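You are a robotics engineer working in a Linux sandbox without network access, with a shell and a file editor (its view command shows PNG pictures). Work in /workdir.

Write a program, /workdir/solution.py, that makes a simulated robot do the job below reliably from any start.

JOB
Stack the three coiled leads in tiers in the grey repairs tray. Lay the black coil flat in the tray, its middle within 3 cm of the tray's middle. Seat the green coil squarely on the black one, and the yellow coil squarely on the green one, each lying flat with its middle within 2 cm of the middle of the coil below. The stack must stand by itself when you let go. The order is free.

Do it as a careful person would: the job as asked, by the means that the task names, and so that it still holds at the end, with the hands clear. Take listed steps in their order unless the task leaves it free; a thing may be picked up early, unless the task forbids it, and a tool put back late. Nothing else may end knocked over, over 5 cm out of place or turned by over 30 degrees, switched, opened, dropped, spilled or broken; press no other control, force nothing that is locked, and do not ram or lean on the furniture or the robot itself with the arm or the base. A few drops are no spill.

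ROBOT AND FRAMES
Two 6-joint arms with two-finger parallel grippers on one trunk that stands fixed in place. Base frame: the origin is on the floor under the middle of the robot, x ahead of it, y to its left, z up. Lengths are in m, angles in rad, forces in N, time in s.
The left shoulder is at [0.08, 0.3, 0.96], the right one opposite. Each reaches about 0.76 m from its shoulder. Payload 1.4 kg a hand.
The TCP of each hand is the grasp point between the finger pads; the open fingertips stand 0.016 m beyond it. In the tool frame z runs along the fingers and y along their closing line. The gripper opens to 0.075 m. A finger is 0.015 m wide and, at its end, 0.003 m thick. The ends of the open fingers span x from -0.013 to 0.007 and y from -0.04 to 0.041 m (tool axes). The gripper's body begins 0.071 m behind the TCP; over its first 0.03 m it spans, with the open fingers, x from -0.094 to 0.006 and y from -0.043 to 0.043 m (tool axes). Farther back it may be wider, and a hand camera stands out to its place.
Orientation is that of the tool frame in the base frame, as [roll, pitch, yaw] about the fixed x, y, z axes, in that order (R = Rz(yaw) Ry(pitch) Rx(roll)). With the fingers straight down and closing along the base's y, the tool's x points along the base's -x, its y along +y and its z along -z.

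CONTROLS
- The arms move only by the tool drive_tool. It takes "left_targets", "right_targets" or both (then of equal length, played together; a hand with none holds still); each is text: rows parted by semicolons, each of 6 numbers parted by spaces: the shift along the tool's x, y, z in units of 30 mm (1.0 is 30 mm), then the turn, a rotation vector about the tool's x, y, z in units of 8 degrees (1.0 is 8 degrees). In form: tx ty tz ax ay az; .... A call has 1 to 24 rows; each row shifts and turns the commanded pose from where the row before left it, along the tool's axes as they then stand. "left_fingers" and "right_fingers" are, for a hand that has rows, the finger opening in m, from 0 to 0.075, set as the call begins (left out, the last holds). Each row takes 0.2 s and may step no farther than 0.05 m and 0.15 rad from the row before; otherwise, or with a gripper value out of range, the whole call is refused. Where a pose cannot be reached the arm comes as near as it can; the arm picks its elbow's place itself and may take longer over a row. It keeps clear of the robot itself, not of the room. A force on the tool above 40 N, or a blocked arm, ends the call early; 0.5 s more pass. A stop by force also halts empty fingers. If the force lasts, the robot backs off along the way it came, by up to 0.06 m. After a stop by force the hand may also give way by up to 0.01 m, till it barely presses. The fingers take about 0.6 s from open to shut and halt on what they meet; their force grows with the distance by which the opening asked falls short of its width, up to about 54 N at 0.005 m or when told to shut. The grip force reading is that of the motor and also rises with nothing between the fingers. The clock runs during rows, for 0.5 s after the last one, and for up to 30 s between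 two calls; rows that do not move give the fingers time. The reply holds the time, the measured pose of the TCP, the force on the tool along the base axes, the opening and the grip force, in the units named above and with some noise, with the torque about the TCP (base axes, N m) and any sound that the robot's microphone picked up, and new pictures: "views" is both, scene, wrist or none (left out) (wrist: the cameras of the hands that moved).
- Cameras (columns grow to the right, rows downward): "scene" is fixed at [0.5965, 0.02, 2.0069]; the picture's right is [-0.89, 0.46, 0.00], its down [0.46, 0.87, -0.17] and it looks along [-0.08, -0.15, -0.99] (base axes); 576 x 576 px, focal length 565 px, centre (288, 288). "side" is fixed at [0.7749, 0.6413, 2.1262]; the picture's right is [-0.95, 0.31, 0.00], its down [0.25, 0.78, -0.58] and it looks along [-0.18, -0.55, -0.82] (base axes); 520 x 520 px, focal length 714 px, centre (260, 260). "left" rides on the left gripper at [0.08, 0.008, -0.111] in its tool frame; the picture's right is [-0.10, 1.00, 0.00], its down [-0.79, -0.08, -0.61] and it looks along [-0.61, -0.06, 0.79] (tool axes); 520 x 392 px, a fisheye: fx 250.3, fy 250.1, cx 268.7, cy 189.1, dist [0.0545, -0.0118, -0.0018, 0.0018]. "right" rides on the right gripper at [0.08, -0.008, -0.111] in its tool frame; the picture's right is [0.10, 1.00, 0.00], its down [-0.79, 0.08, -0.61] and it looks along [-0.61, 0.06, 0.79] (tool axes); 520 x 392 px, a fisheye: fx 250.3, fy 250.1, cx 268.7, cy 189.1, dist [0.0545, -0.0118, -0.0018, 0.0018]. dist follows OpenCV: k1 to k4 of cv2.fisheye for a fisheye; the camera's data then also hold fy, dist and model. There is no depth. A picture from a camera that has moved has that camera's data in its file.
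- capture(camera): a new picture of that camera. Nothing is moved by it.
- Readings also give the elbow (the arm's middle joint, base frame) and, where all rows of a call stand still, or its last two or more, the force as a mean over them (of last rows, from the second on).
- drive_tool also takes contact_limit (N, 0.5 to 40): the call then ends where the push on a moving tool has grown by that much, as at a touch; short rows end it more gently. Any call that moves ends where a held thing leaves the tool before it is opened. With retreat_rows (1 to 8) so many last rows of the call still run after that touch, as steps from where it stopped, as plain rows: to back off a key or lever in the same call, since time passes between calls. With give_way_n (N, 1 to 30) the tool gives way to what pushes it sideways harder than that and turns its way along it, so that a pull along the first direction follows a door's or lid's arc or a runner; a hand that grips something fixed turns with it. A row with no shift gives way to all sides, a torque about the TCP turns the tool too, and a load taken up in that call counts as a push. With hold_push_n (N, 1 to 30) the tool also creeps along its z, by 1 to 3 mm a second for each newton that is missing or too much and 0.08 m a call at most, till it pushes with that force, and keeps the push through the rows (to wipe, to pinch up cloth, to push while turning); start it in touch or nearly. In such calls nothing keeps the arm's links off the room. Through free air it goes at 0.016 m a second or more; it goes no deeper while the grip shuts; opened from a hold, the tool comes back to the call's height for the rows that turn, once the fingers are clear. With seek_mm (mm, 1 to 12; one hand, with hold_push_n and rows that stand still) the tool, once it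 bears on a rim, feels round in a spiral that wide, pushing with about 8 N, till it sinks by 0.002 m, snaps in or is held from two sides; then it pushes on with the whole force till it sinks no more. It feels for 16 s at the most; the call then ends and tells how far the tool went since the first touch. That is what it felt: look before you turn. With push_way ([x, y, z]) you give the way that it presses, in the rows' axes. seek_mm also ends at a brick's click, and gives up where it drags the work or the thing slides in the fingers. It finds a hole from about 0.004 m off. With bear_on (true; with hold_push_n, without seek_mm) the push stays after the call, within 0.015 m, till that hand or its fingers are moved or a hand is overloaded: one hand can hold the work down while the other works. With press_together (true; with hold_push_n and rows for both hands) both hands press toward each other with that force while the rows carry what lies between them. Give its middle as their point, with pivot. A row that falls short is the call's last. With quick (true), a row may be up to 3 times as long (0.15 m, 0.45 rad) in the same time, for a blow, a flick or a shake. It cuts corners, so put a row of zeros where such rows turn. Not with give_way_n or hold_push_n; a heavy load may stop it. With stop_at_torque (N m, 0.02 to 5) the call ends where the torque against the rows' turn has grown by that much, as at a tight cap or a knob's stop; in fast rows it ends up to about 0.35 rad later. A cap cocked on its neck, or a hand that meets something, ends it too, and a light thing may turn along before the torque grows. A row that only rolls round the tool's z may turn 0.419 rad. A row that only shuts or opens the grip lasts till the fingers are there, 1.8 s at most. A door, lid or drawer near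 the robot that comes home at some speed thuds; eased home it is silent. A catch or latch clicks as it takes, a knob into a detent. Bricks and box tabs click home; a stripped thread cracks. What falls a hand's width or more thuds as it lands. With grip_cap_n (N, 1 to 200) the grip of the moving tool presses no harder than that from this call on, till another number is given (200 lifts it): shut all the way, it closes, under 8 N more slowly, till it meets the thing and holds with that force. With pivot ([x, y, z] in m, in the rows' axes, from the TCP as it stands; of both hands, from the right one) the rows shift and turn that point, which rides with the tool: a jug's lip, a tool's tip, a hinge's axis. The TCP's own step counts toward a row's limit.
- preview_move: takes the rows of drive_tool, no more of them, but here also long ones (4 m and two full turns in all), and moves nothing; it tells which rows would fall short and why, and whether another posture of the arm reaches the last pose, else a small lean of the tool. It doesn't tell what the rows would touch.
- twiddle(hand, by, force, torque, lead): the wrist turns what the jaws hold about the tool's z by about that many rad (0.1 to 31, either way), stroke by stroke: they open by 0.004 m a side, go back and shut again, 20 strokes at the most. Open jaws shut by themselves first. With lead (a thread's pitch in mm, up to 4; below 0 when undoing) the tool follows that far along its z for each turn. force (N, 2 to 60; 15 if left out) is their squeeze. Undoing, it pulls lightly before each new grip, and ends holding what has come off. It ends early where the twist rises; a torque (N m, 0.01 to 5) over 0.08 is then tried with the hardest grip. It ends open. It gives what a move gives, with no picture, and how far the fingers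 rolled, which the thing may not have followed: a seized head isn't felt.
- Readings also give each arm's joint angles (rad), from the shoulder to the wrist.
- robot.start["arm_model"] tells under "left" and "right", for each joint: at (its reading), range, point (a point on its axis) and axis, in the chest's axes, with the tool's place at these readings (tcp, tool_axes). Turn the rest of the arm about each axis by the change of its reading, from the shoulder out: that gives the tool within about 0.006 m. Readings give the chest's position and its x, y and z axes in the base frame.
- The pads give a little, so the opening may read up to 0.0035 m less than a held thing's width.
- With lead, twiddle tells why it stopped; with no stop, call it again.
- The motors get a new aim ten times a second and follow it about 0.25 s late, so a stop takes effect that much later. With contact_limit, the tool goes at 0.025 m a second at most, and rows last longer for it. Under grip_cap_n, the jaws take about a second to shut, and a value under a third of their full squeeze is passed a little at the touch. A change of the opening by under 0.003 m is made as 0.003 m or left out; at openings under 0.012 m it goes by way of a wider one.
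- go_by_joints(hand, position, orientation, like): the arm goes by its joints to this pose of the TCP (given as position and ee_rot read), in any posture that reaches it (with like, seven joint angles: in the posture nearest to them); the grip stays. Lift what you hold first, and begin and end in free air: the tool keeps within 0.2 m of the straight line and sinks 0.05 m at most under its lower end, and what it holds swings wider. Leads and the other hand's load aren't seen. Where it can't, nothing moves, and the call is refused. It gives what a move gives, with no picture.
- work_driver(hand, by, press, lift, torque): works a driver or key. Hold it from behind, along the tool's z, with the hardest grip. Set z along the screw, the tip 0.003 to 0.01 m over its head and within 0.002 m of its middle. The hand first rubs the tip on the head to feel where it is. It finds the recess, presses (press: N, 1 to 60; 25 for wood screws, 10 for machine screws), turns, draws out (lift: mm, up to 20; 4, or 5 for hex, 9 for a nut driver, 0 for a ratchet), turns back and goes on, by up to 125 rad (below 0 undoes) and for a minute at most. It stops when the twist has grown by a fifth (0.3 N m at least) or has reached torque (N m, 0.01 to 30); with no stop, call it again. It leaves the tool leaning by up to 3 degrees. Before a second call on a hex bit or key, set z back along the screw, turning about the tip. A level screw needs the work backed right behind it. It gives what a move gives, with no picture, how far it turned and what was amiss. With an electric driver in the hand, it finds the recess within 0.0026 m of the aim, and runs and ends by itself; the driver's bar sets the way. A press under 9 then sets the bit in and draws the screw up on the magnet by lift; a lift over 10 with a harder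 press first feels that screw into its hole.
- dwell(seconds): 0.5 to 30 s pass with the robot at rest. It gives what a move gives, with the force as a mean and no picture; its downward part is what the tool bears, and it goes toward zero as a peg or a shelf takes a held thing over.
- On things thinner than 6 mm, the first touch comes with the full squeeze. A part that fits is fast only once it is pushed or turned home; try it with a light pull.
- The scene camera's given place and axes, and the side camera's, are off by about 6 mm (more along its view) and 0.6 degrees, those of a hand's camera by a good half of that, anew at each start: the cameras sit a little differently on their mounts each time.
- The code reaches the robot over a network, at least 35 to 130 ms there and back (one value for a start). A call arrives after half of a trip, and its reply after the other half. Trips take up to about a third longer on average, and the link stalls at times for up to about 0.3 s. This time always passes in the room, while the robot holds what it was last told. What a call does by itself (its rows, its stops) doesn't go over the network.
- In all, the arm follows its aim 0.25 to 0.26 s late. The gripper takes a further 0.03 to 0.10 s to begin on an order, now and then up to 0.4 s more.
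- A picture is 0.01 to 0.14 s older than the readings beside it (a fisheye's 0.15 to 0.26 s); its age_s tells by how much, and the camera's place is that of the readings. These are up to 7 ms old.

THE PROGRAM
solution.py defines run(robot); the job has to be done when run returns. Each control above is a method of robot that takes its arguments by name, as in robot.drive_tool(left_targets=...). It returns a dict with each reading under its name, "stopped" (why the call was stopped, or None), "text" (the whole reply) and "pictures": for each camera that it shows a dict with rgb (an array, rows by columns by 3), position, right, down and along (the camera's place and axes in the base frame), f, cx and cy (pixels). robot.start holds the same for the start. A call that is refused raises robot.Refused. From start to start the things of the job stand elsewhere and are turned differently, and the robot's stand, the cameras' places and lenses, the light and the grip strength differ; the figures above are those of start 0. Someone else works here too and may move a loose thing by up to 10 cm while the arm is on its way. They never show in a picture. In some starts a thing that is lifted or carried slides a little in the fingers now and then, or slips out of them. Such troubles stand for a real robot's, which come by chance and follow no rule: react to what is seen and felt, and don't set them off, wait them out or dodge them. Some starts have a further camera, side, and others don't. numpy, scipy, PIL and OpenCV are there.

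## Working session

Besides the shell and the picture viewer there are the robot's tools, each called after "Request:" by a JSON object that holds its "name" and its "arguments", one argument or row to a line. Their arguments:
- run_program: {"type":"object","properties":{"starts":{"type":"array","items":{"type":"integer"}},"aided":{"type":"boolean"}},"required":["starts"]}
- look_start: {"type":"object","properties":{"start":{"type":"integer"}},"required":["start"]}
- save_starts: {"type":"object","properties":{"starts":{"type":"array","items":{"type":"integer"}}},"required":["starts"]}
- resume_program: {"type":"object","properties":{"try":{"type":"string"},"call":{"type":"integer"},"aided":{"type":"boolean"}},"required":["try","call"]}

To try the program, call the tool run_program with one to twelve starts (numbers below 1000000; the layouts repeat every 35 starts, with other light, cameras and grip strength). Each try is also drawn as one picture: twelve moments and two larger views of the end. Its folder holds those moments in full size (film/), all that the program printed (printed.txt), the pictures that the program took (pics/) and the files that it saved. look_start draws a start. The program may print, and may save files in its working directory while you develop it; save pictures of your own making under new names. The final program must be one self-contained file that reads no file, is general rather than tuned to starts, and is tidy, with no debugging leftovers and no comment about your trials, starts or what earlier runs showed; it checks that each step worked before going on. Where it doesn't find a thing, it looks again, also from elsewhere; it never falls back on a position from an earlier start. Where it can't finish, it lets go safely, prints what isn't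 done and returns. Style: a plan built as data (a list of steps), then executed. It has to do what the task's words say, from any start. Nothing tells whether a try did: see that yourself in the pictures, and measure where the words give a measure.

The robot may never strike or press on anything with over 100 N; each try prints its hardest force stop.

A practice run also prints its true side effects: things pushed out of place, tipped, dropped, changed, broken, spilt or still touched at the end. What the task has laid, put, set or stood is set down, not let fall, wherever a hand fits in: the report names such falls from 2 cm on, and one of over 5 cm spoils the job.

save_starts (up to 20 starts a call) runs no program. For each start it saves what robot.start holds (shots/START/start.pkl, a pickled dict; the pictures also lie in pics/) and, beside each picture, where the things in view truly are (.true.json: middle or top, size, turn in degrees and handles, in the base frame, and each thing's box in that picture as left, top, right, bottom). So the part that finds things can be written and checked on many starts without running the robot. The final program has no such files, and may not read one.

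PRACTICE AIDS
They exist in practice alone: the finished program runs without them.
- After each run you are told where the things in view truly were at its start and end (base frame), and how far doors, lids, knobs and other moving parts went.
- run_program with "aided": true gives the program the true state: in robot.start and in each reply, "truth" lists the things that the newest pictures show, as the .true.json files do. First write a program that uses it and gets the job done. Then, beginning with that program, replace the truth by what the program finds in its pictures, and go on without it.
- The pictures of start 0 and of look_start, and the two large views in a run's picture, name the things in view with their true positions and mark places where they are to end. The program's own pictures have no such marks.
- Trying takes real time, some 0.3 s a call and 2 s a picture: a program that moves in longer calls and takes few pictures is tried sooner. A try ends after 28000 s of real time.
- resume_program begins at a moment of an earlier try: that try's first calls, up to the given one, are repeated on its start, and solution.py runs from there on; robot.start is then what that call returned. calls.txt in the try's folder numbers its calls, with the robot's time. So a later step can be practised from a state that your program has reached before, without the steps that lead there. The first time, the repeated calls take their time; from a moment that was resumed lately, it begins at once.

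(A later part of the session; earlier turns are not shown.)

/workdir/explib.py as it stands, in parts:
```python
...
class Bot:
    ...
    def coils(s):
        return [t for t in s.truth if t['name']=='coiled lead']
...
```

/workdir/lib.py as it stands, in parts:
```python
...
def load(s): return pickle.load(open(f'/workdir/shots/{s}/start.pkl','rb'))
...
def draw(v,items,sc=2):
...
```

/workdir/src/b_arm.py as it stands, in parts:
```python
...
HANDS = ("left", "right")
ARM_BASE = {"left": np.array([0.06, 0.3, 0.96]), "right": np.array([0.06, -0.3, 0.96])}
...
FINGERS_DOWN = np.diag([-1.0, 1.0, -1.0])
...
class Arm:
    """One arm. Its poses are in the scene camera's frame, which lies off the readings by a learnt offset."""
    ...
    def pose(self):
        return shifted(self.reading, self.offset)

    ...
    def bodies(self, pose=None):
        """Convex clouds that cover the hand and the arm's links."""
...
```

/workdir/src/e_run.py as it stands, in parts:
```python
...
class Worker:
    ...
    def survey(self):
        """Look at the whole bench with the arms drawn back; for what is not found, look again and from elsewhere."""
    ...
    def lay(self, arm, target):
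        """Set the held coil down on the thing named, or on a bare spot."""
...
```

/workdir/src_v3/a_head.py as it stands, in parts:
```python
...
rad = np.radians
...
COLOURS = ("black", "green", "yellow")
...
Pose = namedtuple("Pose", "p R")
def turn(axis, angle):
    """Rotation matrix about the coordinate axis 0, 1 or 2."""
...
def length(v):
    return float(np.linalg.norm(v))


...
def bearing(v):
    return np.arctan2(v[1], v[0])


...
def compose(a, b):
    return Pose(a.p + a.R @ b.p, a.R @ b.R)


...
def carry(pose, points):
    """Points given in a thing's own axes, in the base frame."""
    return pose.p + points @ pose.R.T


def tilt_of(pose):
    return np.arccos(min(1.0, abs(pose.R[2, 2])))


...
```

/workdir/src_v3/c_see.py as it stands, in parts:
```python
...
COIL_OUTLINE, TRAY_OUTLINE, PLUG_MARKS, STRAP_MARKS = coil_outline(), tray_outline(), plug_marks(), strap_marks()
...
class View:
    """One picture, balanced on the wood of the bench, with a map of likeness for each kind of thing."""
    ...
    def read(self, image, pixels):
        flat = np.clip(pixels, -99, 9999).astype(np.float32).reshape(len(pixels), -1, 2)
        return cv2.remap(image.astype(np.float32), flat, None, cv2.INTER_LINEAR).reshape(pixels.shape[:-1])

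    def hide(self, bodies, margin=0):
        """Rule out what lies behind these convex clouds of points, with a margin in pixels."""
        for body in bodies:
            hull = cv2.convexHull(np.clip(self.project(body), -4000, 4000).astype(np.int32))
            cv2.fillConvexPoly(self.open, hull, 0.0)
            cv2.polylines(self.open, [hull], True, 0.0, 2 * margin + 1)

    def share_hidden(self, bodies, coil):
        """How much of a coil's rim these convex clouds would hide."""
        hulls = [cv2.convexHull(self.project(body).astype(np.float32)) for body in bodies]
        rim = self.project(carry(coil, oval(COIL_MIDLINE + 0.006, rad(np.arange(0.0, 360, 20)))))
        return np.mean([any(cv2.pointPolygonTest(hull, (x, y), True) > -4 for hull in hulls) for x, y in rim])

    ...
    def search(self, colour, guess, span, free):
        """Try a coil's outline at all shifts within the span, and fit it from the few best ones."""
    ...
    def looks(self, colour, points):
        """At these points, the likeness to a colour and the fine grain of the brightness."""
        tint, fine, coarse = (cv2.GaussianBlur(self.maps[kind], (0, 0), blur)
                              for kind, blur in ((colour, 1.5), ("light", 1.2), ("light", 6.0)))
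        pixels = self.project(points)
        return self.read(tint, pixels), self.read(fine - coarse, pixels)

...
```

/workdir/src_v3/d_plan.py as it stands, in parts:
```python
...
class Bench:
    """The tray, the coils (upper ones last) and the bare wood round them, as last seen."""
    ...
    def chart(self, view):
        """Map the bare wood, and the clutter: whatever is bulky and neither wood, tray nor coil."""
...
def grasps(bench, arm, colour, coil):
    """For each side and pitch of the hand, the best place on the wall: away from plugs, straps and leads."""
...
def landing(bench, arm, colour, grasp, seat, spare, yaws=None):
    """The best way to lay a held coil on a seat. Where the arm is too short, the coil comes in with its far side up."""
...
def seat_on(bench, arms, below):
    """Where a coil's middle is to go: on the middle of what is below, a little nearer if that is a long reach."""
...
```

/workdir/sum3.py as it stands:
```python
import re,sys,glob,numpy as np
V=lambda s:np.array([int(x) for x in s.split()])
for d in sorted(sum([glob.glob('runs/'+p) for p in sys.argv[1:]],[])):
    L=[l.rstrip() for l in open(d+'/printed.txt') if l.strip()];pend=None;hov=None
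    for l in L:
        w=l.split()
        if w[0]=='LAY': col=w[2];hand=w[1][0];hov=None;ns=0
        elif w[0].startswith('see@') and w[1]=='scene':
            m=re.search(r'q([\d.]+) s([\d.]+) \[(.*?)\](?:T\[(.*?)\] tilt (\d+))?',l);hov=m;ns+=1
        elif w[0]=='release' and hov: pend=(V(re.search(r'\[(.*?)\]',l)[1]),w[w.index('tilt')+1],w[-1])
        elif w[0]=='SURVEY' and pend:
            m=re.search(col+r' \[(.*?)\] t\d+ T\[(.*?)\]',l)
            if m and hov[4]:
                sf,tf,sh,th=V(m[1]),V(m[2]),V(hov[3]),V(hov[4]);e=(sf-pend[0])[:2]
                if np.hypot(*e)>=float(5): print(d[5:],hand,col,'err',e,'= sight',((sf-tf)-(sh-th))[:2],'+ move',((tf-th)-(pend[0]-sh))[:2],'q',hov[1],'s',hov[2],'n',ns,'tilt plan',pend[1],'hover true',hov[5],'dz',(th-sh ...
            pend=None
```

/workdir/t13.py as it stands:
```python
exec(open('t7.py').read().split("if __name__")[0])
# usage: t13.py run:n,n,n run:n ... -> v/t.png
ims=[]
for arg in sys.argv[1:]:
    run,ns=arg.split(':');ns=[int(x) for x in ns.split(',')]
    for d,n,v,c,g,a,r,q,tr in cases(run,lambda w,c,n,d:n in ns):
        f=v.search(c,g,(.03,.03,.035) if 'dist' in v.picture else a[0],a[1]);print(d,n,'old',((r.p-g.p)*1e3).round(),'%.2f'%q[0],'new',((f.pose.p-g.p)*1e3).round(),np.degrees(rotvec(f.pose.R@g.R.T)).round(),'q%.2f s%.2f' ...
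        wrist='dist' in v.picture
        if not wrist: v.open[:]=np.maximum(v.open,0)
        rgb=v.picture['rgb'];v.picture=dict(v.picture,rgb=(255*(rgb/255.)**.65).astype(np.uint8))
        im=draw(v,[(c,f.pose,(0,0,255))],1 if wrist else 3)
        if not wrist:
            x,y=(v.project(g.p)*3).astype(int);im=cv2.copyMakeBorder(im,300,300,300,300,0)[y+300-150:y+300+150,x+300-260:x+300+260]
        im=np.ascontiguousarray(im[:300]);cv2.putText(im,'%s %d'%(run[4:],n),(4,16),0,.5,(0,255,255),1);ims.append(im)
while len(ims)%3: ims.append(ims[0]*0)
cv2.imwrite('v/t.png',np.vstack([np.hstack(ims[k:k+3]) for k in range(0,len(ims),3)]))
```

Request:
{"name": "run_program", "arguments": {
  "starts": [707,43,711,62,52,701],
  "aided": true
}}

```text
start 707: the program ran to its end; ended at 261 s after 141 calls; force stops 0; side effects: none; picture: runs/024_start707/film.png
truly, at the start (base frame, m): coiled lead middle [0.514, 0.307, 0.915], turned -65.0 degrees; repairs tray top [0.52, -0.017, 0.904], turned -90.0 degrees; coiled lead middle [0.486, -0.32, 0.915], turned 153.0 degrees; coiled lead middle [0.751, -0.326, 0.915], turned -120.0 degrees; offcut of cable middle [0.388, -0.553, 0.883]; case lid middle [0.132, -0.667, 1.06], turned to 0.0 degrees (shut 0.0, open 88.0); rear case latch middle [0.221, -0.676, 1.174], turned to -0.0 degrees (shut 0.0, open 80.0); microphone case middle [0.149, -0.746, 1.074], turned -168.0 degrees; front case latch middle [0.054, -0.712, 1.174], turned to -0.0 degrees (shut 0.0, open 80.0); channel four level knob middle [0.603, 0.502, 0.944], turned to 110.0 degrees (shut 0.0, open 270.0); channel three level knob middle [0.603, 0.552, 0.944], turned to 160.0 degrees (shut 0.0, open 270.0); repairs tray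 middle [0.52, -0.017, 0.925], turned -90.0 degrees; channel four bass knob middle [0.646, 0.502, 0.944], turned to 70.0 degrees (shut 0.0, open 270.0); channel three bass knob middle [0.646, 0.552, 0.944], turned to 110.0 degrees (shut 0.0, open 270.0); channel two level knob middle [0.603, 0.602, 0.944], turned to 135.0 degrees (shut 0.0, open 270.0); manual middle [0.566, -0.72, 0.904], turned -76.0 degrees
truly, at the end (base frame, m): coiled lead middle [0.519, -0.014, 0.919], turned -73.0 degrees; repairs tray top [0.522, -0.02, 0.904], turned -90.0 degrees; coiled lead middle [0.527, -0.008, 0.95], turned 152.0 degrees; coiled lead middle [0.521, -0.008, 0.98], turned 174.0 degrees; offcut of cable middle [0.388, -0.553, 0.883]; case lid middle [0.132, -0.667, 1.06], turned to 0.0 degrees (shut 0.0, open 88.0); repairs tray middle [0.522, -0.02, 0.925], turned -90.0 degrees; rear case latch middle [0.221, -0.676, 1.174], turned to -0.0 degrees (shut 0.0, open 80.0); channel four level knob middle [0.603, 0.502, 0.944], turned to 110.0 degrees (shut 0.0, open 270.0); channel three level knob middle [0.603, 0.552, 0.944], turned to 160.0 degrees (shut 0.0, open 270.0)
truly, parts that move: case lid turns from 0 (shut) to 88 (open) degrees: 0 at the start, 0 to 0 on the way, 0 at the end; rear case latch turns from 0 (shut) to 80 (open) degrees: -0 at the start, -0 to -0 on the way, -0 at the end; front case latch turns from 0 (shut) to 80 (open) degrees: -0 at the start, -0 to -0 on the way, -0 at the end; channel four level knob turns from 0 (shut) to 270 (open) degrees: 110 at the start, 110 to 110 on the way, 110 at the end; channel three level knob turns from 0 (shut) to 270 (open) degrees: 160 at the start, 160 to 160 on the way, 160 at the end; channel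 four bass knob turns from 0 (shut) to 270 (open) degrees: 70 at the start, 70 to 70 on the way, 70 at the end; channel three bass knob turns from 0 (shut) to 270 (open) degrees: 110 at the start, 110 to 110 on the way, 110 at the end; channel two level knob turns from 0 (shut) to 270 (open) degrees: 135 at the start, 135 to 135 on the way, 135 at the end

start 43: the program ran to its end; ended at 258 s after 138 calls; force stops 0; side effects: none; picture: runs/024_start43/film.png
truly, at the start (base frame, m): coiled lead middle [0.673, 0.14, 0.915], turned -81.0 degrees; repairs tray top [0.673, -0.1, 0.904], turned -90.0 degrees; coiled lead middle [0.581, -0.429, 0.915], turned 63.0 degrees; coiled lead middle [0.798, -0.355, 0.915], turned 84.0 degrees; offcut of cable middle [0.388, -0.553, 0.883]; case lid middle [0.132, -0.667, 1.06], turned to 0.0 degrees (shut 0.0, open 88.0); microphone case middle [0.149, -0.746, 1.074], turned -168.0 degrees; manual middle [0.566, -0.72, 0.904], turned -76.0 degrees; foil pack middle [0.21, -0.755, 0.715], turned -80.0 degrees
truly, at the end (base frame, m): coiled lead middle [0.676, -0.097, 0.919], turned 150.0 degrees; repairs tray top [0.675, -0.099, 0.904], turned -90.0 degrees; coiled lead middle [0.674, -0.099, 0.95], turned 77.0 degrees; coiled lead middle [0.67, -0.102, 0.98], turned 106.0 degrees; offcut of cable middle [0.388, -0.553, 0.883]; case lid middle [0.132, -0.667, 1.06], turned to 0.0 degrees (shut 0.0, open 88.0)
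truly, parts that move: case lid turns from 0 (shut) to 88 (open) degrees: 0 at the start, 0 to 0 on the way, 0 at the end; channel four level knob turns from 0 (shut) to 270 (open) degrees: 110 at the start, 110 to 110 on the way, 110 at the end; channel four bass knob turns from 0 (shut) to 270 (open) degrees: 70 at the start, 70 to 70 on the way, 70 at the end; channel four treble knob turns from 0 (shut) to 270 (open) degrees: 135 at the start, 135 to 135 on the way, 135 at the end; channel three level knob turns from 0 (shut) to 270 (open) degrees: 160 at the start, 160 to 160 on the way, 160 at the end; channel three bass knob turns from 0 (shut) to 270 (open) degrees: 110 at the start, 110 to 110 on the way, 110 at the end; channel four input slides from 0 (shut) to 0 (open) mm: -0 at the start, -0 to -0 on the way, -0 at the end; channel three treble knob turns from 0 (shut) to 270 (open) degrees: 70 at the start, 70 to 70 on the way, 70 at the end

start 711: the program ran to its end; ended at 184 s after 106 calls; force stops 0; side effects: none; picture: runs/024_start711/film.png
truly, at the start (base frame, m): coiled lead middle [0.395, 0.197, 0.915], turned -178.0 degrees; repairs tray top [0.52, -0.095, 0.904], turned -90.0 degrees; coiled lead middle [0.457, -0.339, 0.918], turned -91.0 degrees; coiled lead middle [0.8, -0.286, 0.915], turned -138.0 degrees; case lid middle [0.132, -0.567, 1.06], turned to 0.0 degrees (shut 0.0, open 88.0); rear case latch middle [0.221, -0.576, 1.174], turned to -0.0 degrees (shut 0.0, open 80.0); offcut of cable middle [0.389, -0.446, 0.887]; microphone case middle [0.149, -0.646, 1.074], turned -168.0 degrees; channel four level knob middle [0.603, 0.424, 0.944], turned to 110.0 degrees (shut 0.0, open 270.0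); channel three level knob middle [0.603, 0.474, 0.944], turned to 160.0 degrees (shut 0.0, open 270.0); foil pack middle [0.21, -0.655, 0.715], turned -80.0 degrees; channel four bass knob middle [0.646, 0.424, 0.944], turned to 70.0 degrees (shut 0.0, open 270.0); channel two level knob middle [0.603, 0.524, 0.944], turned to 135.0 degrees (shut 0.0, open 270.0); manual middle [0.566, -0.62, 0.904], turned -76.0 degrees; channel three bass knob middle [0.646, 0.474, 0.944], turned to 110.0 degrees (shut 0.0, open 270.0); remote control middle [0.576, -0.65, 0.915], turned -20.0 degrees
truly, at the end (base frame, m): coiled lead middle [0.518, -0.094, 0.919], turned -103.0 degrees; repairs tray top [0.521, -0.096, 0.904], turned -90.0 degrees; coiled lead middle [0.517, -0.094, 0.95], turned -117.0 degrees; coiled lead middle [0.516, -0.093, 0.98], turned -77.0 degrees; offcut of cable middle [0.386, -0.446, 0.883]; case lid middle [0.132, -0.567, 1.06], turned to 0.0 degrees (shut 0.0, open 88.0); rear case latch middle [0.221, -0.576, 1.174], turned to -0.0 degrees (shut 0.0, open 80.0); repairs tray middle [0.521, -0.096, 0.925], turned -90.0 degrees; microphone case middle [0.149, -0.646, 1.074], turned -168.0 degrees; channel four level knob middle [0.603, 0.424, 0.944], turned to 110.0 degrees (shut 0.0, open 270.0); channel three level knob middle [0.603, 0.474, 0.944], turned to 160.0 degrees (shut 0.0, open 270.0); channel four bass knob middle [0.646, 0.424, 0.944], turned to 70.0 degrees (shut 0.0, open 270.0); channel two level knob middle [0.603, 0.524, 0.944], turned to 135.0 degrees (shut 0.0, open 270.0); channel three bass knob middle [0.646, 0.474, 0.944], turned to 110.0 degrees (shut 0.0, open 270.0)
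truly, parts that move: case lid turns from 0 (shut) to 88 (open) degrees: 0 at the start, 0 to 0 on the way, 0 at the end; rear case latch turns from 0 (shut) to 80 (open) degrees: -0 at the start, -0 to -0 on the way, -0 at the end; channel four level knob turns from 0 (shut) to 270 (open) degrees: 110 at the start, 110 to 110 on the way, 110 at the end; channel three level knob turns from 0 (shut) to 270 (open) degrees: 160 at the start, 160 to 160 on the way, 160 at the end; channel four bass knob turns from 0 (shut) to 270 (open) degrees: 70 at the start, 70 to 70 on the way, 70 at the end; channel two level knob turns from 0 (shut) to 270 (open) degrees: 135 at the start, 135 to 135 on the way, 135 at the end; channel three bass knob turns from 0 (shut) to 270 (open) degrees: 110 at the start, 110 to 110 on the way, 110 at the end; channel four treble knob turns from 0 (shut) to 270 (open) degrees: 135 at the start, 135 to 135 on the way, 135 at the end

start 62: the program ran to its end; ended at 178 s after 92 calls; force stops 0; side effects: none; picture: runs/024_start62/film.png
truly, at the start (base frame, m): coiled lead middle [0.683, 0.244, 0.915], turned 86.0 degrees; repairs tray top [0.642, 0.0, 0.904], turned -90.0 degrees; coiled lead middle [0.604, -0.367, 0.915], turned 8.0 degrees; coiled lead middle [0.817, -0.347, 0.915], turned 87.0 degrees; offcut of cable middle [0.438, -0.453, 0.883]; case lid middle [0.182, -0.567, 1.06], turned to 0.0 degrees (shut 0.0, open 88.0); foil pack middle [0.26, -0.655, 0.715], turned -80.0 degrees; rear case latch middle [0.271, -0.576, 1.174], turned to -0.0 degrees (shut 0.0, open 80.0); microphone case middle [0.199, -0.646, 1.074], turned -168.0 degrees; manual middle [0.616, -0.62, 0.904], turned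 -76.0 degrees; repairs tray middle [0.642, 0.0, 0.925], turned -90.0 degrees
truly, at the end (base frame, m): coiled lead middle [0.63, 0.006, 0.919], turned 72.0 degrees; repairs tray top [0.646, -0.002, 0.904], turned -90.0 degrees; coiled lead middle [0.625, 0.006, 0.95], turned 24.0 degrees; coiled lead middle [0.617, 0.003, 0.98], turned 114.0 degrees; case lid middle [0.182, -0.567, 1.06], turned to 0.0 degrees (shut 0.0, open 88.0); offcut of cable middle [0.438, -0.453, 0.883]; rear case latch middle [0.271, -0.576, 1.174], turned to -0.0 degrees (shut 0.0, open 80.0); microphone case middle [0.199, -0.646, 1.074], turned -168.0 degrees
truly, parts that move: case lid turns from 0 (shut) to 88 (open) degrees: 0 at the start, 0 to 0 on the way, 0 at the end; rear case latch turns from 0 (shut) to 80 (open) degrees: -0 at the start, -0 to -0 on the way, -0 at the end; channel four level knob turns from 0 (shut) to 270 (open) degrees: 110 at the start, 110 to 110 on the way, 110 at the end; channel four bass knob turns from 0 (shut) to 270 (open) degrees: 70 at the start, 70 to 70 on the way, 70 at the end; channel four treble knob turns from 0 (shut) to 270 (open) degrees: 135 at the start, 135 to 135 on the way, 135 at the end; channel three level knob turns from 0 (shut) to 270 (open) degrees: 160 at the start, 160 to 160 on the way, 160 at the end; channel three bass knob turns from 0 (shut) to 270 (open) degrees: 110 at the start, 110 to 110 on the way, 110 at the end; channel four input slides from 0 (shut) to 0 (open) mm: -0 at the start, -0 to -0 on the way, -0 at the end

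start 52: the program ran to its end; ended at 242 s after 136 calls; force stops 0; side effects: none; picture: runs/024_start52/film.png
truly, at the start (base frame, m): coiled lead middle [0.58, 0.335, 0.915], turned -72.0 degrees; repairs tray top [0.697, 0.0, 0.904], turned -90.0 degrees; coiled lead middle [0.499, -0.273, 0.915], turned 93.0 degrees; coiled lead middle [0.802, -0.327, 0.915], turned 80.0 degrees; case lid middle [0.132, -0.567, 1.06], turned to 0.0 degrees (shut 0.0, open 88.0); offcut of cable middle [0.388, -0.453, 0.883]; microphone case middle [0.149, -0.646, 1.074], turned -168.0 degrees; foil pack middle [0.21, -0.655, 0.715], turned -80.0 degrees; manual middle [0.566, -0.62, 0.904], turned -76.0 degrees; remote control middle [0.576, -0.65, 0.915], turned -20.0 degrees
truly, at the end (base frame, m): coiled lead middle [0.678, 0.001, 0.919], turned 110.0 degrees; repairs tray top [0.697, 0.0, 0.904], turned -90.0 degrees; coiled lead middle [0.677, 0.0, 0.95], turned 81.0 degrees; coiled lead middle [0.674, -0.003, 0.98], turned 116.0 degrees; offcut of cable middle [0.388, -0.453, 0.883]; case lid middle [0.132, -0.567, 1.06], turned to 0.0 degrees (shut 0.0, open 88.0); microphone case middle [0.149, -0.646, 1.074], turned -168.0 degrees
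truly, parts that move: case lid turns from 0 (shut) to 88 (open) degrees: 0 at the start, 0 to 0 on the way, 0 at the end; channel four level knob turns from 0 (shut) to 270 (open) degrees: 110 at the start, 110 to 110 on the way, 110 at the end; channel four bass knob turns from 0 (shut) to 270 (open) degrees: 70 at the start, 70 to 70 on the way, 70 at the end; channel three level knob turns from 0 (shut) to 270 (open) degrees: 160 at the start, 160 to 160 on the way, 160 at the end; channel four treble knob turns from 0 (shut) to 270 (open) degrees: 135 at the start, 135 to 135 on the way, 135 at the end; channel three bass knob turns from 0 (shut) to 270 (open) degrees: 110 at the start, 110 to 110 on the way, 110 at the end; channel two level knob turns from 0 (shut) to 270 (open) degrees: 135 at the start, 135 to 135 on the way, 135 at the end; channel three treble knob turns from 0 (shut) to 270 (open) degrees: 70 at the start, 70 to 70 on the way, 70 at the end

start 701: the program ran to its end; ended at 217 s after 114 calls; force stops 0; side effects: none; picture: runs/024_start701/film.png
truly, at the start (base frame, m): coiled lead middle [0.466, 0.328, 0.915], turned -60.0 degrees; repairs tray top [0.57, -0.055, 0.904], turned -90.0 degrees; coiled lead middle [0.51, -0.304, 0.918], turned -90.0 degrees; coiled lead middle [0.768, -0.217, 0.915], turned 98.0 degrees; offcut of cable middle [0.438, -0.453, 0.883]; case lid middle [0.182, -0.567, 1.06], turned to 0.0 degrees (shut 0.0, open 88.0); repairs tray middle [0.57, -0.055, 0.925], turned -90.0 degrees; channel four level knob middle [0.653, 0.464, 0.944], turned to 110.0 degrees (shut 0.0, open 270.0); channel three level knob middle [0.653, 0.514, 0.944], turned to 160.0 degrees (shut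 0.0, open 270.0); foil pack middle [0.26, -0.655, 0.715], turned -80.0 degrees; rear case latch middle [0.271, -0.576, 1.174], turned to -0.0 degrees (shut 0.0, open 80.0); channel two level knob middle [0.653, 0.564, 0.944], turned to 135.0 degrees (shut 0.0, open 270.0); channel one level knob middle [0.653, 0.614, 0.944], turned to 70.0 degrees (shut 0.0, open 270.0); microphone case middle [0.199, -0.646, 1.074], turned -168.0 degrees; channel four bass knob middle [0.696, 0.464, 0.944], turned to 70.0 degrees (shut 0.0, open 270.0); channel three bass knob middle [0.696, 0.514, 0.944], turned to 110.0 degrees (shut 0.0, open 270.0)
truly, at the end (base frame, m): coiled lead middle [0.571, -0.048, 0.919], turned -11.0 degrees; repairs tray top [0.571, -0.054, 0.904], turned -90.0 degrees; coiled lead middle [0.57, -0.049, 0.95], turned -131.0 degrees; coiled lead middle [0.566, -0.047, 0.98], turned 113.0 degrees; case lid middle [0.182, -0.567, 1.06], turned to 0.0 degrees (shut 0.0, open 88.0); offcut of cable middle [0.437, -0.451, 0.883]; rear case latch middle [0.271, -0.576, 1.174], turned to -0.0 degrees (shut 0.0, open 80.0); microphone case middle [0.199, -0.646, 1.074], turned -168.0 degrees; repairs tray middle [0.571, -0.054, 0.925], turned -90.0 degrees
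truly, parts that move: case lid turns from 0 (shut) to 88 (open) degrees: 0 at the start, 0 to 0 on the way, 0 at the end; channel four level knob turns from 0 (shut) to 270 (open) degrees: 110 at the start, 110 to 110 on the way, 110 at the end; channel three level knob turns from 0 (shut) to 270 (open) degrees: 160 at the start, 160 to 160 on the way, 160 at the end; rear case latch turns from 0 (shut) to 80 (open) degrees: -0 at the start, -0 to -0 on the way, -0 at the end; channel two level knob turns from 0 (shut) to 270 (open) degrees: 135 at the start, 135 to 135 on the way, 135 at the end; channel one level knob turns from 0 (shut) to 270 (open) degrees: 70 at the start, 70 to 70 on the way, 70 at the end; channel four bass knob turns from 0 (shut) to 270 (open) degrees: 70 at the start, 70 to 70 on the way, 70 at the end; channel three bass knob turns from 0 (shut) to 270 (open) degrees: 110 at the start, 110 to 110 on the way, 110 at the end
```

```bash
cd /workdir && python sum.py '024*'; python sum3.py '024*'; grep -v '^$' runs/024_start707/printed.txt | sed -n '/TAKE right green/,$p' | cut -c1-170 | head -120
```

```text
024_start43 [3, 1, 4] Dlb Tlb via t0/h4 Trb t0/h6 Trg t0/h10 Dry Try t4/h5 138 clock 257.6
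024_start52 [19, 3, 4] Tlb via t0/h1 Trb t8/h0 Trg t10/h2 Dry Try SLIP BACK x Try t8/h3 136 clock 242.0
024_start62 [16, 4, 6] Tlb t0/h0 Trg t2/h3 Dry Try t2/h0 92 clock 177.8
024_start701 [5, 0, 3] Tlb SLIP BACK x Tlb t0/h-3 Trg t0/h3 Dry Try SLIP BACK x Try x Try t0/h1 114 clock 217.0
024_start707 [3, 9, 4] Tlb SLIP BACK x Tlb t0/h2 Trg t0/h7 OOR Dry Try SLIP BACK x Try t2/h7 Tly t0/h-2 141 clock 260.5
024_start711 [5, 2, 0] Tlb t0/h2 Trg t0/h-4 Dry Try SLIP BACK x Try t0/h0 106 clock 184.2
024_start43 r black err [13  0] = sight [ 5 -1] + move [8 1] q 0.88 s 0.50 n 3 tilt plan 0 hover true 3 dz -9 h 6
024_start52 r black err [-1  6] = sight [-2  2] + move [1 4] q 0.74 s 0.75 n 3 tilt plan 8 hover true 17 dz 4 h 0
024_start52 r green err [ 5 -2] = sight [ 1 -3] + move [4 1] q 0.98 s 0.73 n 2 tilt plan 10 hover true 14 dz -1 h 2
024_start62 r yellow err [-5 -2] = sight [1 1] + move [-6 -3] q 0.92 s 0.50 n 2 tilt plan 2 hover true 5 dz -2 h 0
024_start701 l black err [0 7] = sight [-2  5] + move [2 2] q 0.87 s 0.42 n 2 tilt plan 0 hover true 7 dz 11 h -3
024_start707 r green err [6 7] = sight [0 2] + move [6 5] q 0.82 s 0.50 n 3 tilt plan 0 hover true 3 dz -11 h 7
024_start707 r yellow err [  7 -16] = sight [56 36] + move [-49 -52] q 0.00 s 0.33 n 2 tilt plan 2 hover true 5 dz -6 h 7
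 TAKE right green angle 76 pitch 42 reach 0.399
    see@41 wrist green d [19 0 19] [-0. -6. -0.] q0.98 s0.90 
     go [437 -374 968] err [-1 -2 1] F [-4.1, 0.3, -1.2] w 0.0419 
    see@43 wrist green d [2 0 2] [-0. -6. -0.] q1.02 s0.97 
     go [437 -374 923] err [2 0 1] F [0.4, -0.2, 1.6] w 0.0419 
    marks 692
   take -> True w 0.0174 err [1 2 1] read z 938 F [-1.7, -0.1, 2.1]
 LAY right green black
    hold@49 match 0.82/0.83 slide [0 0 0] tilt 1 true 2 -3 w 0.0173
     go [485 -77 1039] err [7 9 4] F [-2.1, -2.8, -2.4] w 0.0168 
    hold@52 match 0.61/0.62 slide [-2  8  8] tilt 12 true 7 -15 w 0.0168
    see@53 scene green d [11 -24 0] [-0. -0. -2.] q0.84 s0.60 [531 -37 1033]T[543 -29 1018] tilt 7
     go [483 -79 1008] err [-6 -5 4] F [0.4, -0.9, -1.8] w 0.0168 
    hold@55 match 0.55/0.56 slide [-2  8  8] tilt 7 true 2 -12 w 0.0168
    see@56 scene green d [2 -1 0] [-0.  0. -2.] q0.79 s0.53 [505 -29 1001]T[515 -19 989] tilt 2
     go [483 -79 1008] err [-1 -3 -3] F [-4.8, -5.5, -5.6] w 0.0168 
    hold@58 match 0.58/0.58 slide [-2  8  8] tilt 7 true 3 -11 w 0.0168
    see@59 scene green d [0 1 0] [-0.  0. -2.] q0.82 s0.50 [509 -25 993]T[519 -16 982] tilt 3
     go [486 -77 978] err [7 6 1] F [-6.4, -6.0, -6.6] w 0.0168 
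     go [486 -77 963] err [7 5 10] F [4.1, 3.0, 5.1] w 0.0168 
   release [511 -22 949] tilt 0 reach 0.530 offset [-7 -26 -13] high 7
      !! call 62 ["right hand out of reach, approached as far as the arm can: row 1 (row 1: the arm can't take that pose from this posture; short by 0.0 m and 0.087 rad)"
     go [493 -72 1015] err [-4 -3 0] F [2.6, 1.8, -0.4] w 0.0347 
   lay -> True
     go [233 -326 997] err [-5 0 -28] F [0.5, -0.1, 1.7] w 0.0347 
SURVEY call 66 t112 tray [514 -24] T[522 -20 925] tilt 0 | yellow [746 -330 915] t0 T[751 -326 915] tilt 0 | black [511 -22 919] t0 T[520 -14 919] tilt 0 | green [517 -15
 DRAW right yellow pitch 52 roll 0 [-120 1 0] reach 0.673
    see@69 wrist yellow d [8 -20 20] [-1. -3.  0.] q0.93 s0.92 
     go [697 -330 980] err [1 1 6] F [-11.6, 1.2, -6.1] w 0.0 
    see@71 wrist yellow d [7 -3 8] [-0. -4.  0.] q0.92 s1.00 
     go [697 -330 980] err [3 0 -4] F [8.0, -0.4, 3.1] w 0.0 
    see@73 wrist yellow d [1 0 1] [-0. -4.  0.] q0.90 s1.00 
     go [697 -330 935] err [-3 0 2] F [-12.9, 0.5, -3.1] w 0.0 
     press err [-4 0 -13] [0. 1. 0.] aim [-12 1 -22] F [9.3, -0.5, 6.0]
     press err [-14 1 -16] [0. 3. 0.] aim [-20 0 -19] F [5.6, 0.8, 1.8]
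     go [577 -329 935] err [-14 1 -16] F [5.6, 0.8, 1.8] w 0.0 
     go [569 -328 964] err [-2 1 2] F [0.0, -0.1, -2.3] w 0.0 
   draw -> True
SURVEY call 81 t145 tray [514 -24] T[522 -20 925] tilt 0 | yellow [612 -335 915] t0 T[617 -330 915] tilt 0 | black [511 -22 919] t0 T[520 -14 919] tilt 0 | green [517 -15
 TAKE right yellow angle 45 pitch 47 reach 0.552
    see@84 wrist yellow d [-1 0 -11] [-1. -2.  0.] q1.07 s0.72 
     go [621 -394 923] err [0 1 0] F [7.1, -1.9, 0.7] w 0.0419 
    marks 678
   take -> True w 0.0165 err [1 0 0] read z 946 F [5.8, -0.9, 0.1]
 LAY right yellow green
      !! call 89 ['stopped in row 6 (right hand): the held thing left the tool; the commanded pose is now the measured one']
     go [622 -392 1053] err [4 1 -50] F [6.2, -0.6, 2.0] w 0.0 FALSE
   PUT BACK w 0.0
   lay -> False
SURVEY call 93 t173 tray [514 -24] T[522 -20 925] tilt 0 | black [511 -22 919] t0 T[520 -14 919] tilt 0 | green [517 -15 949] t0 T[527 -8 950] tilt 1 | yellow [635 -355 9
 TAKE right yellow angle 45 pitch 47 reach 0.575
    see@96 wrist yellow d [-1 -2 -2] [ 0. -5.  0.] q0.92 s0.88 
     go [635 -415 923] err [1 0 2] F [4.0, -0.1, 0.6] w 0.0419 
    marks 673
   take -> True w 0.0162 err [-1 0 0] read z 943 F [-1.1, 1.4, 0.5]
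 LAY right yellow green
     go [635 -413 1053] err [-1 1 16] F [-9.7, 1.7, -7.3] w 0.0162 
    hold@102 match 0.85/0.85 slide [0 0 0] tilt 8 true 7 -7 w 0.0162
     go [515 -73 1052] err [-1 0 -12] F [-5.6, -4.7, -6.4] w 0.0162 
    hold@105 match 0.57/0.57 slide [-2 12  8] tilt 12 true 11 -7 w 0.0162
    see@106 scene yellow d [9 -17 0] [-0. -0.  0.] q0.43 s0.40 [527 -32 1026]T[535 -28 1019] tilt 11
     go [515 -74 1021] err [1 1 -3] F [-6.6, -3.5, -5.5] w 0.0162 
    hold@108 match 0.55/0.55 slide [-2 12  8] tilt 5 true 5 -6 w 0.0162
    see@109 scene yellow d [-50 -50 0] [0. 0. 0.] q0.00 s0.33 [468 -65 1006]T[530 -27 1000] tilt 5
     go [516 -73 1007] err [-1 0 -1] F [-1.7, -1.3, -2.5] w 0.0162 
     go [516 -73 992] err [-2 0 10] F [3.8, 2.8, 4.5] w 0.0162 
   release [517 -16 981] tilt 2 reach 0.532 offset [-17 0 -21] high 7
     go [514 -73 1041] err [2 0 7] F [2.4, 1.6, 1.3] w 0.035 
   lay -> True
SURVEY call 117 t221 tray [514 -24] T[522 -20 925] tilt 0 | black [511 -22 919] t0 T[520 -14 919] tilt 0 | green [517 -15 949] t0 T[527 -8 950] tilt 1 | yellow [524 -32 9
 TAKE left yellow angle 20 pitch 47 reach 0.556
    see@119 wrist yellow d [-13 -1 6] [0. 1. 0.] q1.01 s0.72 
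     go [490 -78 1032] err [1 0 1] F [8.3, -7.2, 4.2] w 0.0421 
    see@121 wrist yellow d [-1 1 -1] [ 0.  1. -0.] q1.00 s0.75 
     go [490 -78 987] err [3 -1 7] F [4.7, -4.7, 1.7] w 0.0421 
     go [490 -78 987] err [2 -1 6] F [-4.0, 3.6, -1.5] w 0.0421 
    marks 747
   take -> True w 0.0221 err [3 -1 6] read z 994 F [-4.5, 4.2, -0.4]
 LAY left yellow green
    hold@128 match 0.83/0.83 slide [0 0 0] tilt 2 true 1 -1 w 0.0219
    hold@130 match 0.79/0.79 slide [ 2 -2  2] tilt 3 true 2 5 w 0.0219
    see@131 scene yellow d [-14 -7 0] [ 0. -0. -2.] q0.98 s0.62 [501 -22 1040]T[507 -17 1044] tilt 2
     go [463 -24 1020] err [0 0 -1] F [5.4, -3.1, -0.2] w 0.0219 
    hold@133 match 0.77/0.78 slide [ 2 -2  2] tilt 1 true 1 4 w 0.0219
    see@134 scene yellow d [-1 1 0] [ 0. -0. -2.] q0.97 s0.65 [515 -15 1003]T[522 -10 1007] tilt 1
     go [463 -24 1007] err [0 0 -2] F [5.4, -3.4, -0.4] w 0.0219 
     go [463 -24 992] err [-3 1 1] F [7.8, -3.1, 2.5] w 0.0219 
   release [517 -15 979] tilt 0 reach 0.540 offset [-12 -9 -1] high -2
     go [458 -24 1033] err [2 0 2] F [-9.3, 3.7, -3.6] w 0.0349 
   lay -> True
SURVEY call 141 t260 tray [513 -24] T[522 -20 925] tilt 0 | black [511 -22 919] t0 T[519 -14 919] tilt 0 | green [517 -15 949] t0 T[527 -8 950] tilt 0 | yellow [513 -14 9
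Done: black, green and yellow are stacked in the tray.
END calls 141 clock 260.5
```

```bash
cd /workdir && python t13.py 024_start707:106,109,131
```

```text
runs/024_start707 106 old [  9. -17.  -0.] 0.43 new [  9. -17.  -0.] [-0. -0.  0.] q0.43 s0.40
runs/024_start707 109 old [-50. -50.   0.] 0.00 new [-50. -50.   0.] [0. 0. 0.] q0.00 s0.33
runs/024_start707 131 old [-14.  -7.   0.] 0.98 new [-14.  -7.   0.] [ 0. -0. -2.] q0.98 s0.62
```

View /workdir/v/t.png

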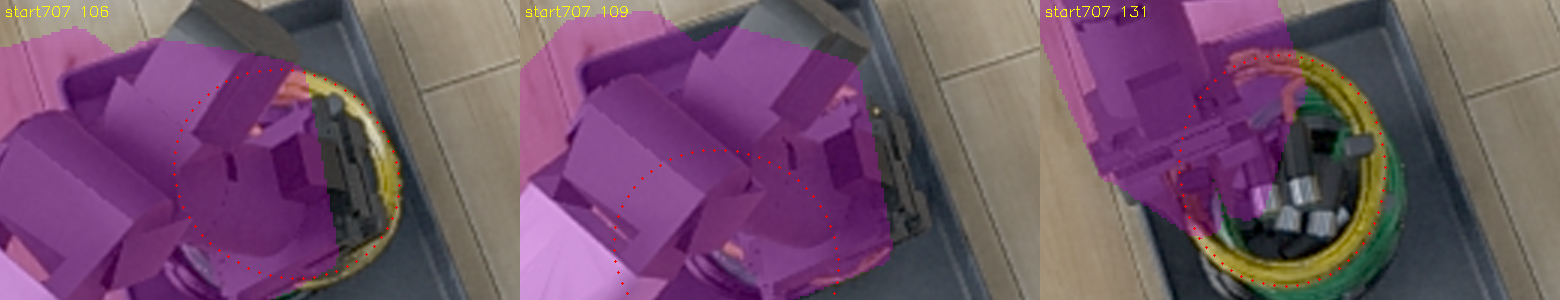

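```bash
cd /workdir && cat > t31.py <<'E'
exec(open('lib.py').read())
import glob,re
n=0;S=[]
for d in sorted(glob.glob('runs/01[7-9]*')+glob.glob('runs/02[014]*')):
    L=[l.rstrip() for l in open(d+'/printed.txt') if l.strip()];looks=[]
    for l in L:
        w=l.split()
        if w[0]=='LAY': looks=[];tag=l
        elif w[0].startswith('see@') and w[1]=='scene':
            m=re.search(r'q([\d.]+) s([\d.]+)',l);looks.append((float(m[1]),float(m[2])))
        elif w[0]=='release' and looks:
            n+=1;S.append(looks[-1][1])
            if looks[-1][0]<.7 or looks[-1][1]<.4: print(d[5:],tag,looks)
print(n,np.percentile(S,[5,25,50,75,95]))
for s in range(35): print(s,np.round(load(s)['pictures']['scene']['position'],2),end=' ')
e=[e for e in pickle.load(open('runs/024_start707/log.pkl','rb')) if e[0]=='search' and e[1]==109][0];print(e[2]['position'],e[2]['right'],e[2]['along'])
E
python t31.py
```

```text
017_start28  LAY left green black [(0.0, 0.2), (0.0, 0.22)]
019_start25  LAY right green black [(0.13, 0.65), (0.1, 0.67)]
019_start32  LAY left black tray [(0.86, 0.33), (0.95, 0.35)]
020_start87  LAY left black [0.43  0.11  0.915] [(0.81, 0.28), (0.51, 0.18)]
021_start700  LAY left black tray [(1.03, 0.47), (0.96, 0.35)]
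024_start43  LAY right green black [(0.61, 0.45), (0.48, 0.33)]
024_start707  LAY right yellow green [(0.43, 0.4), (0.0, 0.33)]
199 [0.448 0.58  0.63  0.68  0.75 ]
0 [0.6  0.02 2.01] 1 [0.48 0.11 2.03] 2 [0.44 0.09 1.95] 3 [0.58 0.1  2.04] 4 [ 0.23 -0.    1.98] 5 [0.67 0.15 1.98] 6 [0.63 0.03 2.01] 7 [0.7  0.03 2.02] 8 [0.47 0.   1.99] 9 [0.24 0.2  2.01] 10 [ 0.55 -0.14  2.05] 11 [ 0.72 -0.22  2.  ] 12 [0.91 0.15 1.93] 13 [ 0.16 -0.13  1.97] 14 [0.5  0.19 2.01] 15 [0.47 0.39 1.97] 16 [ 0.71 -0.32  1.99] 17 [ 0.9  -0.22  1.99] 18 [0.76 0.3  2.04] 19 [0.71 0.12 2.04] 20 [ 0.6  -0.01  2.01] 21 [0.86 0.15 1.96] 22 [ 0.63 -0.13  2.02] 23 [0.57 0.02 2.04] 24 [0.35 0.3  1.96] 25 [0.5  0.09 1.99] 26 [ 0.57 -0.24  2.04] 27 [ 0.59 -0.31  1.98] 28 [ 0.29 -0.33  1.95] 29 [0.41 0.05 2.01] 30 [0.56 0.17 2.02] 31 [ 0.74 -0.09  2.06] 32 [0.46 0.26 1.9 ] 33 [ 0.41 -0.22  2.  ] 34 [ 0.68 -0.23  2.01] [ 0.4389 -0.3417  1.9795] [ 0.9466 -0.3225  0.    ] [ 0.1078  0.3164 -0.9425]
```

```bash
cd /workdir && cat > t32.py <<'E'
exec(open('lib.py').read())
import glob,re,os
from multiprocessing import Pool
def one(d):
    out=[];L=[l.rstrip() for l in open(d+'/printed.txt') if l.strip()];ctx={};below=None
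    for l in L:
        w=l.split()
        if w[0]=='SURVEY': known={m[0]:np.array([int(x) for x in m[1].split()])/1e3 for m in re.findall(r'\| (\w+) \[(.*?)\] t',l)}
        elif w[0]=='LAY': below=w[3] if w[3] in COLOURS else None;held=w[2]
        elif w[0].startswith('hold@') and below: ctx[int(w[0][5:])]=(below,known[below],held)
    log=pickle.load(open(d+'/log.pkl','rb'));scenes={e[1]:e for e in log if e[0]=='search' and 'dist' not in e[2]}
    for e in log:
        if e[0]=='trace' and e[1] in ctx and e[1]+1 in scenes:
            _,n,pic,origin,m,tool,grasp,t=e;below,p,held=ctx[n];s=scenes[n+1]
            pic=dict(pic,rgb=cv2.imdecode(pic['png'],1));v=View(pic,origin-pic['position']);v.open[np.unpackbits(m)[:v.open.size].reshape(v.open.shape)>0]=0
            exp=Pose(*s[6]);v.hide([carry(exp,COIL_OUTLINE)],6)
            tr=min([t for t in s[10] if t['name']=='coiled lead' and 'centre' in t],key=lambda t:length(np.array(t['centre'])-p))
            g=Pose(p,turn(2,rad(tr['yaw'])))
            f=v.search(below,g,(.03,.03,.02),(0.01, 0.01, 0.01, 0.06, 0.06, 0.03))
            a=(g.p-f.pose.p);b=s[8][0]-exp.p
            out.append((d[5:],n,below,(a*1e3).round(),(b*1e3).round(),f.quality,f.shown,s[9],exp.p[2]-p[2],cv2.imencode('.jpg',draw(v,[(below,f.pose,(0,0,255))],1)[:260])[1]))
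    return out
with Pool(2) as p: R=sum(p.map(one,sorted(glob.glob('runs/02[014]*'))),[])
pickle.dump(R,open('t32.pkl','wb'))
for c in('black','green'):
    X=[r for r in R if r[2]==c and r[7][0]>.7]
    err=np.array([np.hypot(*(r[3]-r[4])[:2]) for r in X]);q=np.array([r[5] for r in X]);s=np.array([r[6] for r in X])
    print(c,len(X),'err pct',np.percentile(err,[50,75,90,100]),'q',np.percentile(q,[10,50,90]),'s',np.percentile(s,[10,50,90]))
    ok=(q>.75)&(s>.3);print('  accepted',ok.sum(),np.percentile(err[ok],[50,75,90,100]))
for r in R:
    if r[7][0]<.7: print(r[:9])
ims=[cv2.imdecode(r[9],1) for r in R[::max(1,len(R)//12)][:12]]
cv2.imwrite('v/t.png',np.vstack([np.hstack(ims[k:k+3]) for k in range(0,12,3)]))
E
OMP_NUM_THREADS=1 python t32.py
```

```text
black 63 err pct [ 9.0554 14.3178 22.3458 46.6905] q [0.6902 0.8808 1.    ] s [0.3233 0.45   0.5767]
  accepted 51 [ 8.6023 14.1421 15.2971 29.    ]
green 62 err pct [ 6.3246 10.7703 14.753  29.0689] q [0.8579 0.9781 1.1042] s [0.3367 0.5417 0.65  ]
  accepted 58 [ 6.5557 10.8051 15.01   29.0689]
('020_start50', 74, 'green', array([-15.,  -2.,  -1.]), array([ 3., -7., -0.]), np.float64(1.1007265525824892), np.float64(0.6666666666666666), (np.float64(0.6959964951408917), np.float64(0.6833333333333333)), np.float64(0.09234863889317235))
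('024_start43', 81, 'black', array([ -3., -14., -13.]), array([ 8., -2., -0.]), np.float64(0.8567376474853569), np.float64(0.55), (np.float64(0.6092222807583986), np.float64(0.45)), np.float64(0.10951447530704228))
('024_start43', 84, 'black', array([ -5., -10.,  -8.]), array([ 4., -2., -0.]), np.float64(0.910262882508275), np.float64(0.4666666666666667), (np.float64(0.47619047619047616), np.float64(0.3333333333333333)), np.float64(0.0678825753797605))
('024_start707', 105, 'green', array([ -7., -24.,  -2.]), array([  9., -17.,  -0.]), np.float64(1.0898441461373813), np.float64(0.3), (np.float64(0.4257347881793976), np.float64(0.4)), np.float64(0.07689261779226231))
('024_start707', 108, 'green', array([-10., -22.,   6.]), array([-50., -50.,   0.]), np.float64(1.03125), np.float64(0.5333333333333333), (np.float64(0.0), np.float64(0.3333333333333333)), np.float64(0.056708330058133805))
```

```bash
cd /workdir && ls runs/024_start707/pics | head -70 | tr '\n' ' '; cat t6.py
```

```text
000_left.json 000_left.png 000_right.json 000_right.png 000_scene.json 000_scene.png 000_side.json 000_side.png 006_scene.json 006_scene.png 009_left.json 009_left.png 011_left.json 011_left.png 012_scene.json 012_scene.png 015_left.json 015_left.png 020_scene.json 020_scene.png 023_left.json 023_left.png 024_scene.json 024_scene.png 027_left.json 027_left.png 030_left.json 030_left.png 034_left.json 034_left.png 035_scene.json 035_scene.png 037_left.json 037_left.png 038_scene.json 038_scene.png 047_scene.json 047_scene.png 050_right.json 050_right.png 052_right.json 052_right.png 053_scene.json 053_scene.png 056_right.json 056_right.png 059_right.json 059_right.png 063_right.json 063_right.png 064_scene.json 064_scene.png 066_right.json 066_right.png 067_scene.json 067_scene.png 069_right.json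 069_right.png 070_scene.json 070_scene.png 079_scene.json 079_scene.png 083_right.json 083_right.png 086_right.json 086_right.png 088_right.json 088_right.png 089_scene.json 089_scene.png exec(open('lib.py').read())
class Fake: pass
def describe(st):
    if st[0]=='draw':
        R=st[3].R;g=np.degrees(np.arccos(-R[2,2]));return 'draw%s g%.0f roll%.0f %.0fmm'%(st[1].hand[0],g,np.degrees(np.arctan2(R[2,1],-R[2,0])),length(st[4])*1e3)
def sim(s,rng=None):
    r=Fake();r.start=load(s);arms=[Arm(r,h) for h in HANDS];b=Bench();v=View(r.start['pictures']['scene'])
    v.hide([x for a in arms for x in a.bodies()],3) if s%35 not in (2,15) else None
    b.survey(v,b.missing())
    if b.missing(): print(s,'missing',b.missing());return
    b.chart(v);out=[];t0=time.time()
    if rng is not None:
        a=rng.uniform(0,6.28);c=shifted(b.coils['yellow'],rng.uniform(.05,.1)*np.array([np.cos(a),np.sin(a),0]))
        if b.room(carry(c,COIL_UNDERSIDE),'yellow')>0.005: b.coils['yellow']=c
    yd=arms[1].outward(b.coils['yellow'].p)[1]
    for colour,below in zip(COLOURS,('tray','black','green')):
        line=[]
        for k in range(7):
            seat=seat_on(b,arms,below);m=next_move(b,arms,colour,seat,below)
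            if not m.steps: line.append('STUCK');break
            st=m.steps[0]
            if st[0]=='draw':
                pts=carry(shifted(st[3],b.coils[colour].p),HAND_SHUT)
                line.append(describe(st)+' gap%.0f low%.0f'%(1e3*b.room(pts+np.linspace(0,1,5)[:,None,None]*st[4],colour),1e3*(pts[:,2].min()-BENCH)));b.lay(colour,shifted(b.coils[colour],st[4]*.85));continue
            tgt=m.steps[1][2];final=isinstance(tgt,str);sp=seat if final else tgt
            w=landing(b,st[1],colour,st[3],sp,0.008)
            line.append('%s%s p%.0f t%.0f/%.0f c%.1f'%('' if final else 'via',st[1].hand[0].upper(),np.degrees(np.arccos(-st[3].R[2,2])),np.degrees(tilt_of(w.down)),np.degrees(tilt_of(w.above)),m.cost))
            b.lay(colour,Pose(sp,turn(2,bearing(w.down.R[:,0]))))
            if final: break
        out.append(', '.join(line))
    print('%2d y%.2f'%(s,yd),' | '.join(out),'%.0fs'%(time.time()-t0),flush=True)
if __name__=='__main__':
    for s in eval(sys.argv[1]): sim(s,np.random.default_rng(s) if len(sys.argv)>2 else None)
```

```bash
cd /workdir && cat > t33.py <<'E'
exec(open('lib.py').read())
import glob
def pic(f):
    j=json.load(open(f[:-4]+'.json'));return dict(j,rgb=cv2.imread(f)[...,::-1].copy())
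class Fake: pass
r=Fake();r.start=load(7);arms=[Arm(r,h) for h in HANDS]
for a in arms: a.reading=Pose(np.array([.24,ARM_BASE[a.hand][1],1.01]),turn(1,-rad(12))@FINGERS_DOWN)
fs=sorted(glob.glob('runs/024_start707/pics/*scene.png'));print([f[-13:-10] for f in fs])
f=[x for x in fs if 100<int(x[-13:-10])<118][0];print(f)
v=View(pic(f));v.hide([x for a in arms for x in a.bodies()],4);b=Bench()
b.lay('black',Pose(np.array([.511,-.022,.919]),np.eye(3)));b.lay('green',Pose(np.array([.517,-.015,.949]),np.eye(3)))
b.survey(v,('tray',)+COLOURS);b.chart(v);print({c:p.p for c,p in b.coils.items()})
arm=arms[1];arm.offset=np.array([-.017,0,-.021]);seat=seat_on(b,arms,'green')
for cost,g in sorted(grasps(b,arm,'yellow',b.coils['yellow']),key=lambda o:o[0]):
    w=landing(b,arm,'yellow',g,seat,.008)
    if w.above: print('angle %.0f pitch %.0f cost %.1f + %.1f'%(np.degrees(bearing(g.p)),np.degrees(tilt_of(g)),cost,w.cost),'hidden %.2f'%v.share_hidden(arm.bodies(compose(w.above,g)),w.above),compose(w.above,g).p)
E
python t33.py
```

```text
['000', '006', '012', '020', '024', '035', '038', '047', '053', '064', '067', '070', '079', '089', '097', '102', '111', '116', '126', '129', '138', '143', '153', '156', '164']
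runs/024_start707/pics/102_scene.png
{'black': array([ 0.511, -0.022,  0.919]), 'green': array([ 0.5171, -0.0153,  0.949 ])}Traceback (most recent call last):
  File "/workdir/t33.py", line 14, in <module>
    for cost,g in sorted(grasps(b,arm,'yellow',b.coils['yellow']),key=lambda o:o[0]):
                                               ~~~~~~~^^^^^^^^^^
KeyError: 'yellow'
```

```bash
cd /workdir && sed -i 's/if 100<int/if 110<int/' t33.py && python t33.py
```

```text
['000', '006', '012', '020', '024', '035', '038', '047', '053', '064', '067', '070', '079', '089', '097', '102', '111', '116', '126', '129', '138', '143', '153', '156', '164']
runs/024_start707/pics/111_scene.png
{'black': array([ 0.511, -0.022,  0.919]), 'green': array([ 0.5171, -0.0154,  0.949 ]), 'yellow': array([ 0.635, -0.355,  0.915])}
angle 45 pitch 47 cost 1.6 + 2.2 hidden 0.50 [ 0.5049 -0.0718  1.012 ]
angle 37 pitch 42 cost 3.3 + 3.2 hidden 0.44 [ 0.4938 -0.0686  1.0128]
angle -147 pitch 47 cost 5.1 + 1.3 hidden 0.33 [0.4915 0.0348 1.012 ]
angle -139 pitch 42 cost 6.5 + 1.5 hidden 0.33 [0.4821 0.0299 1.012 ]
```

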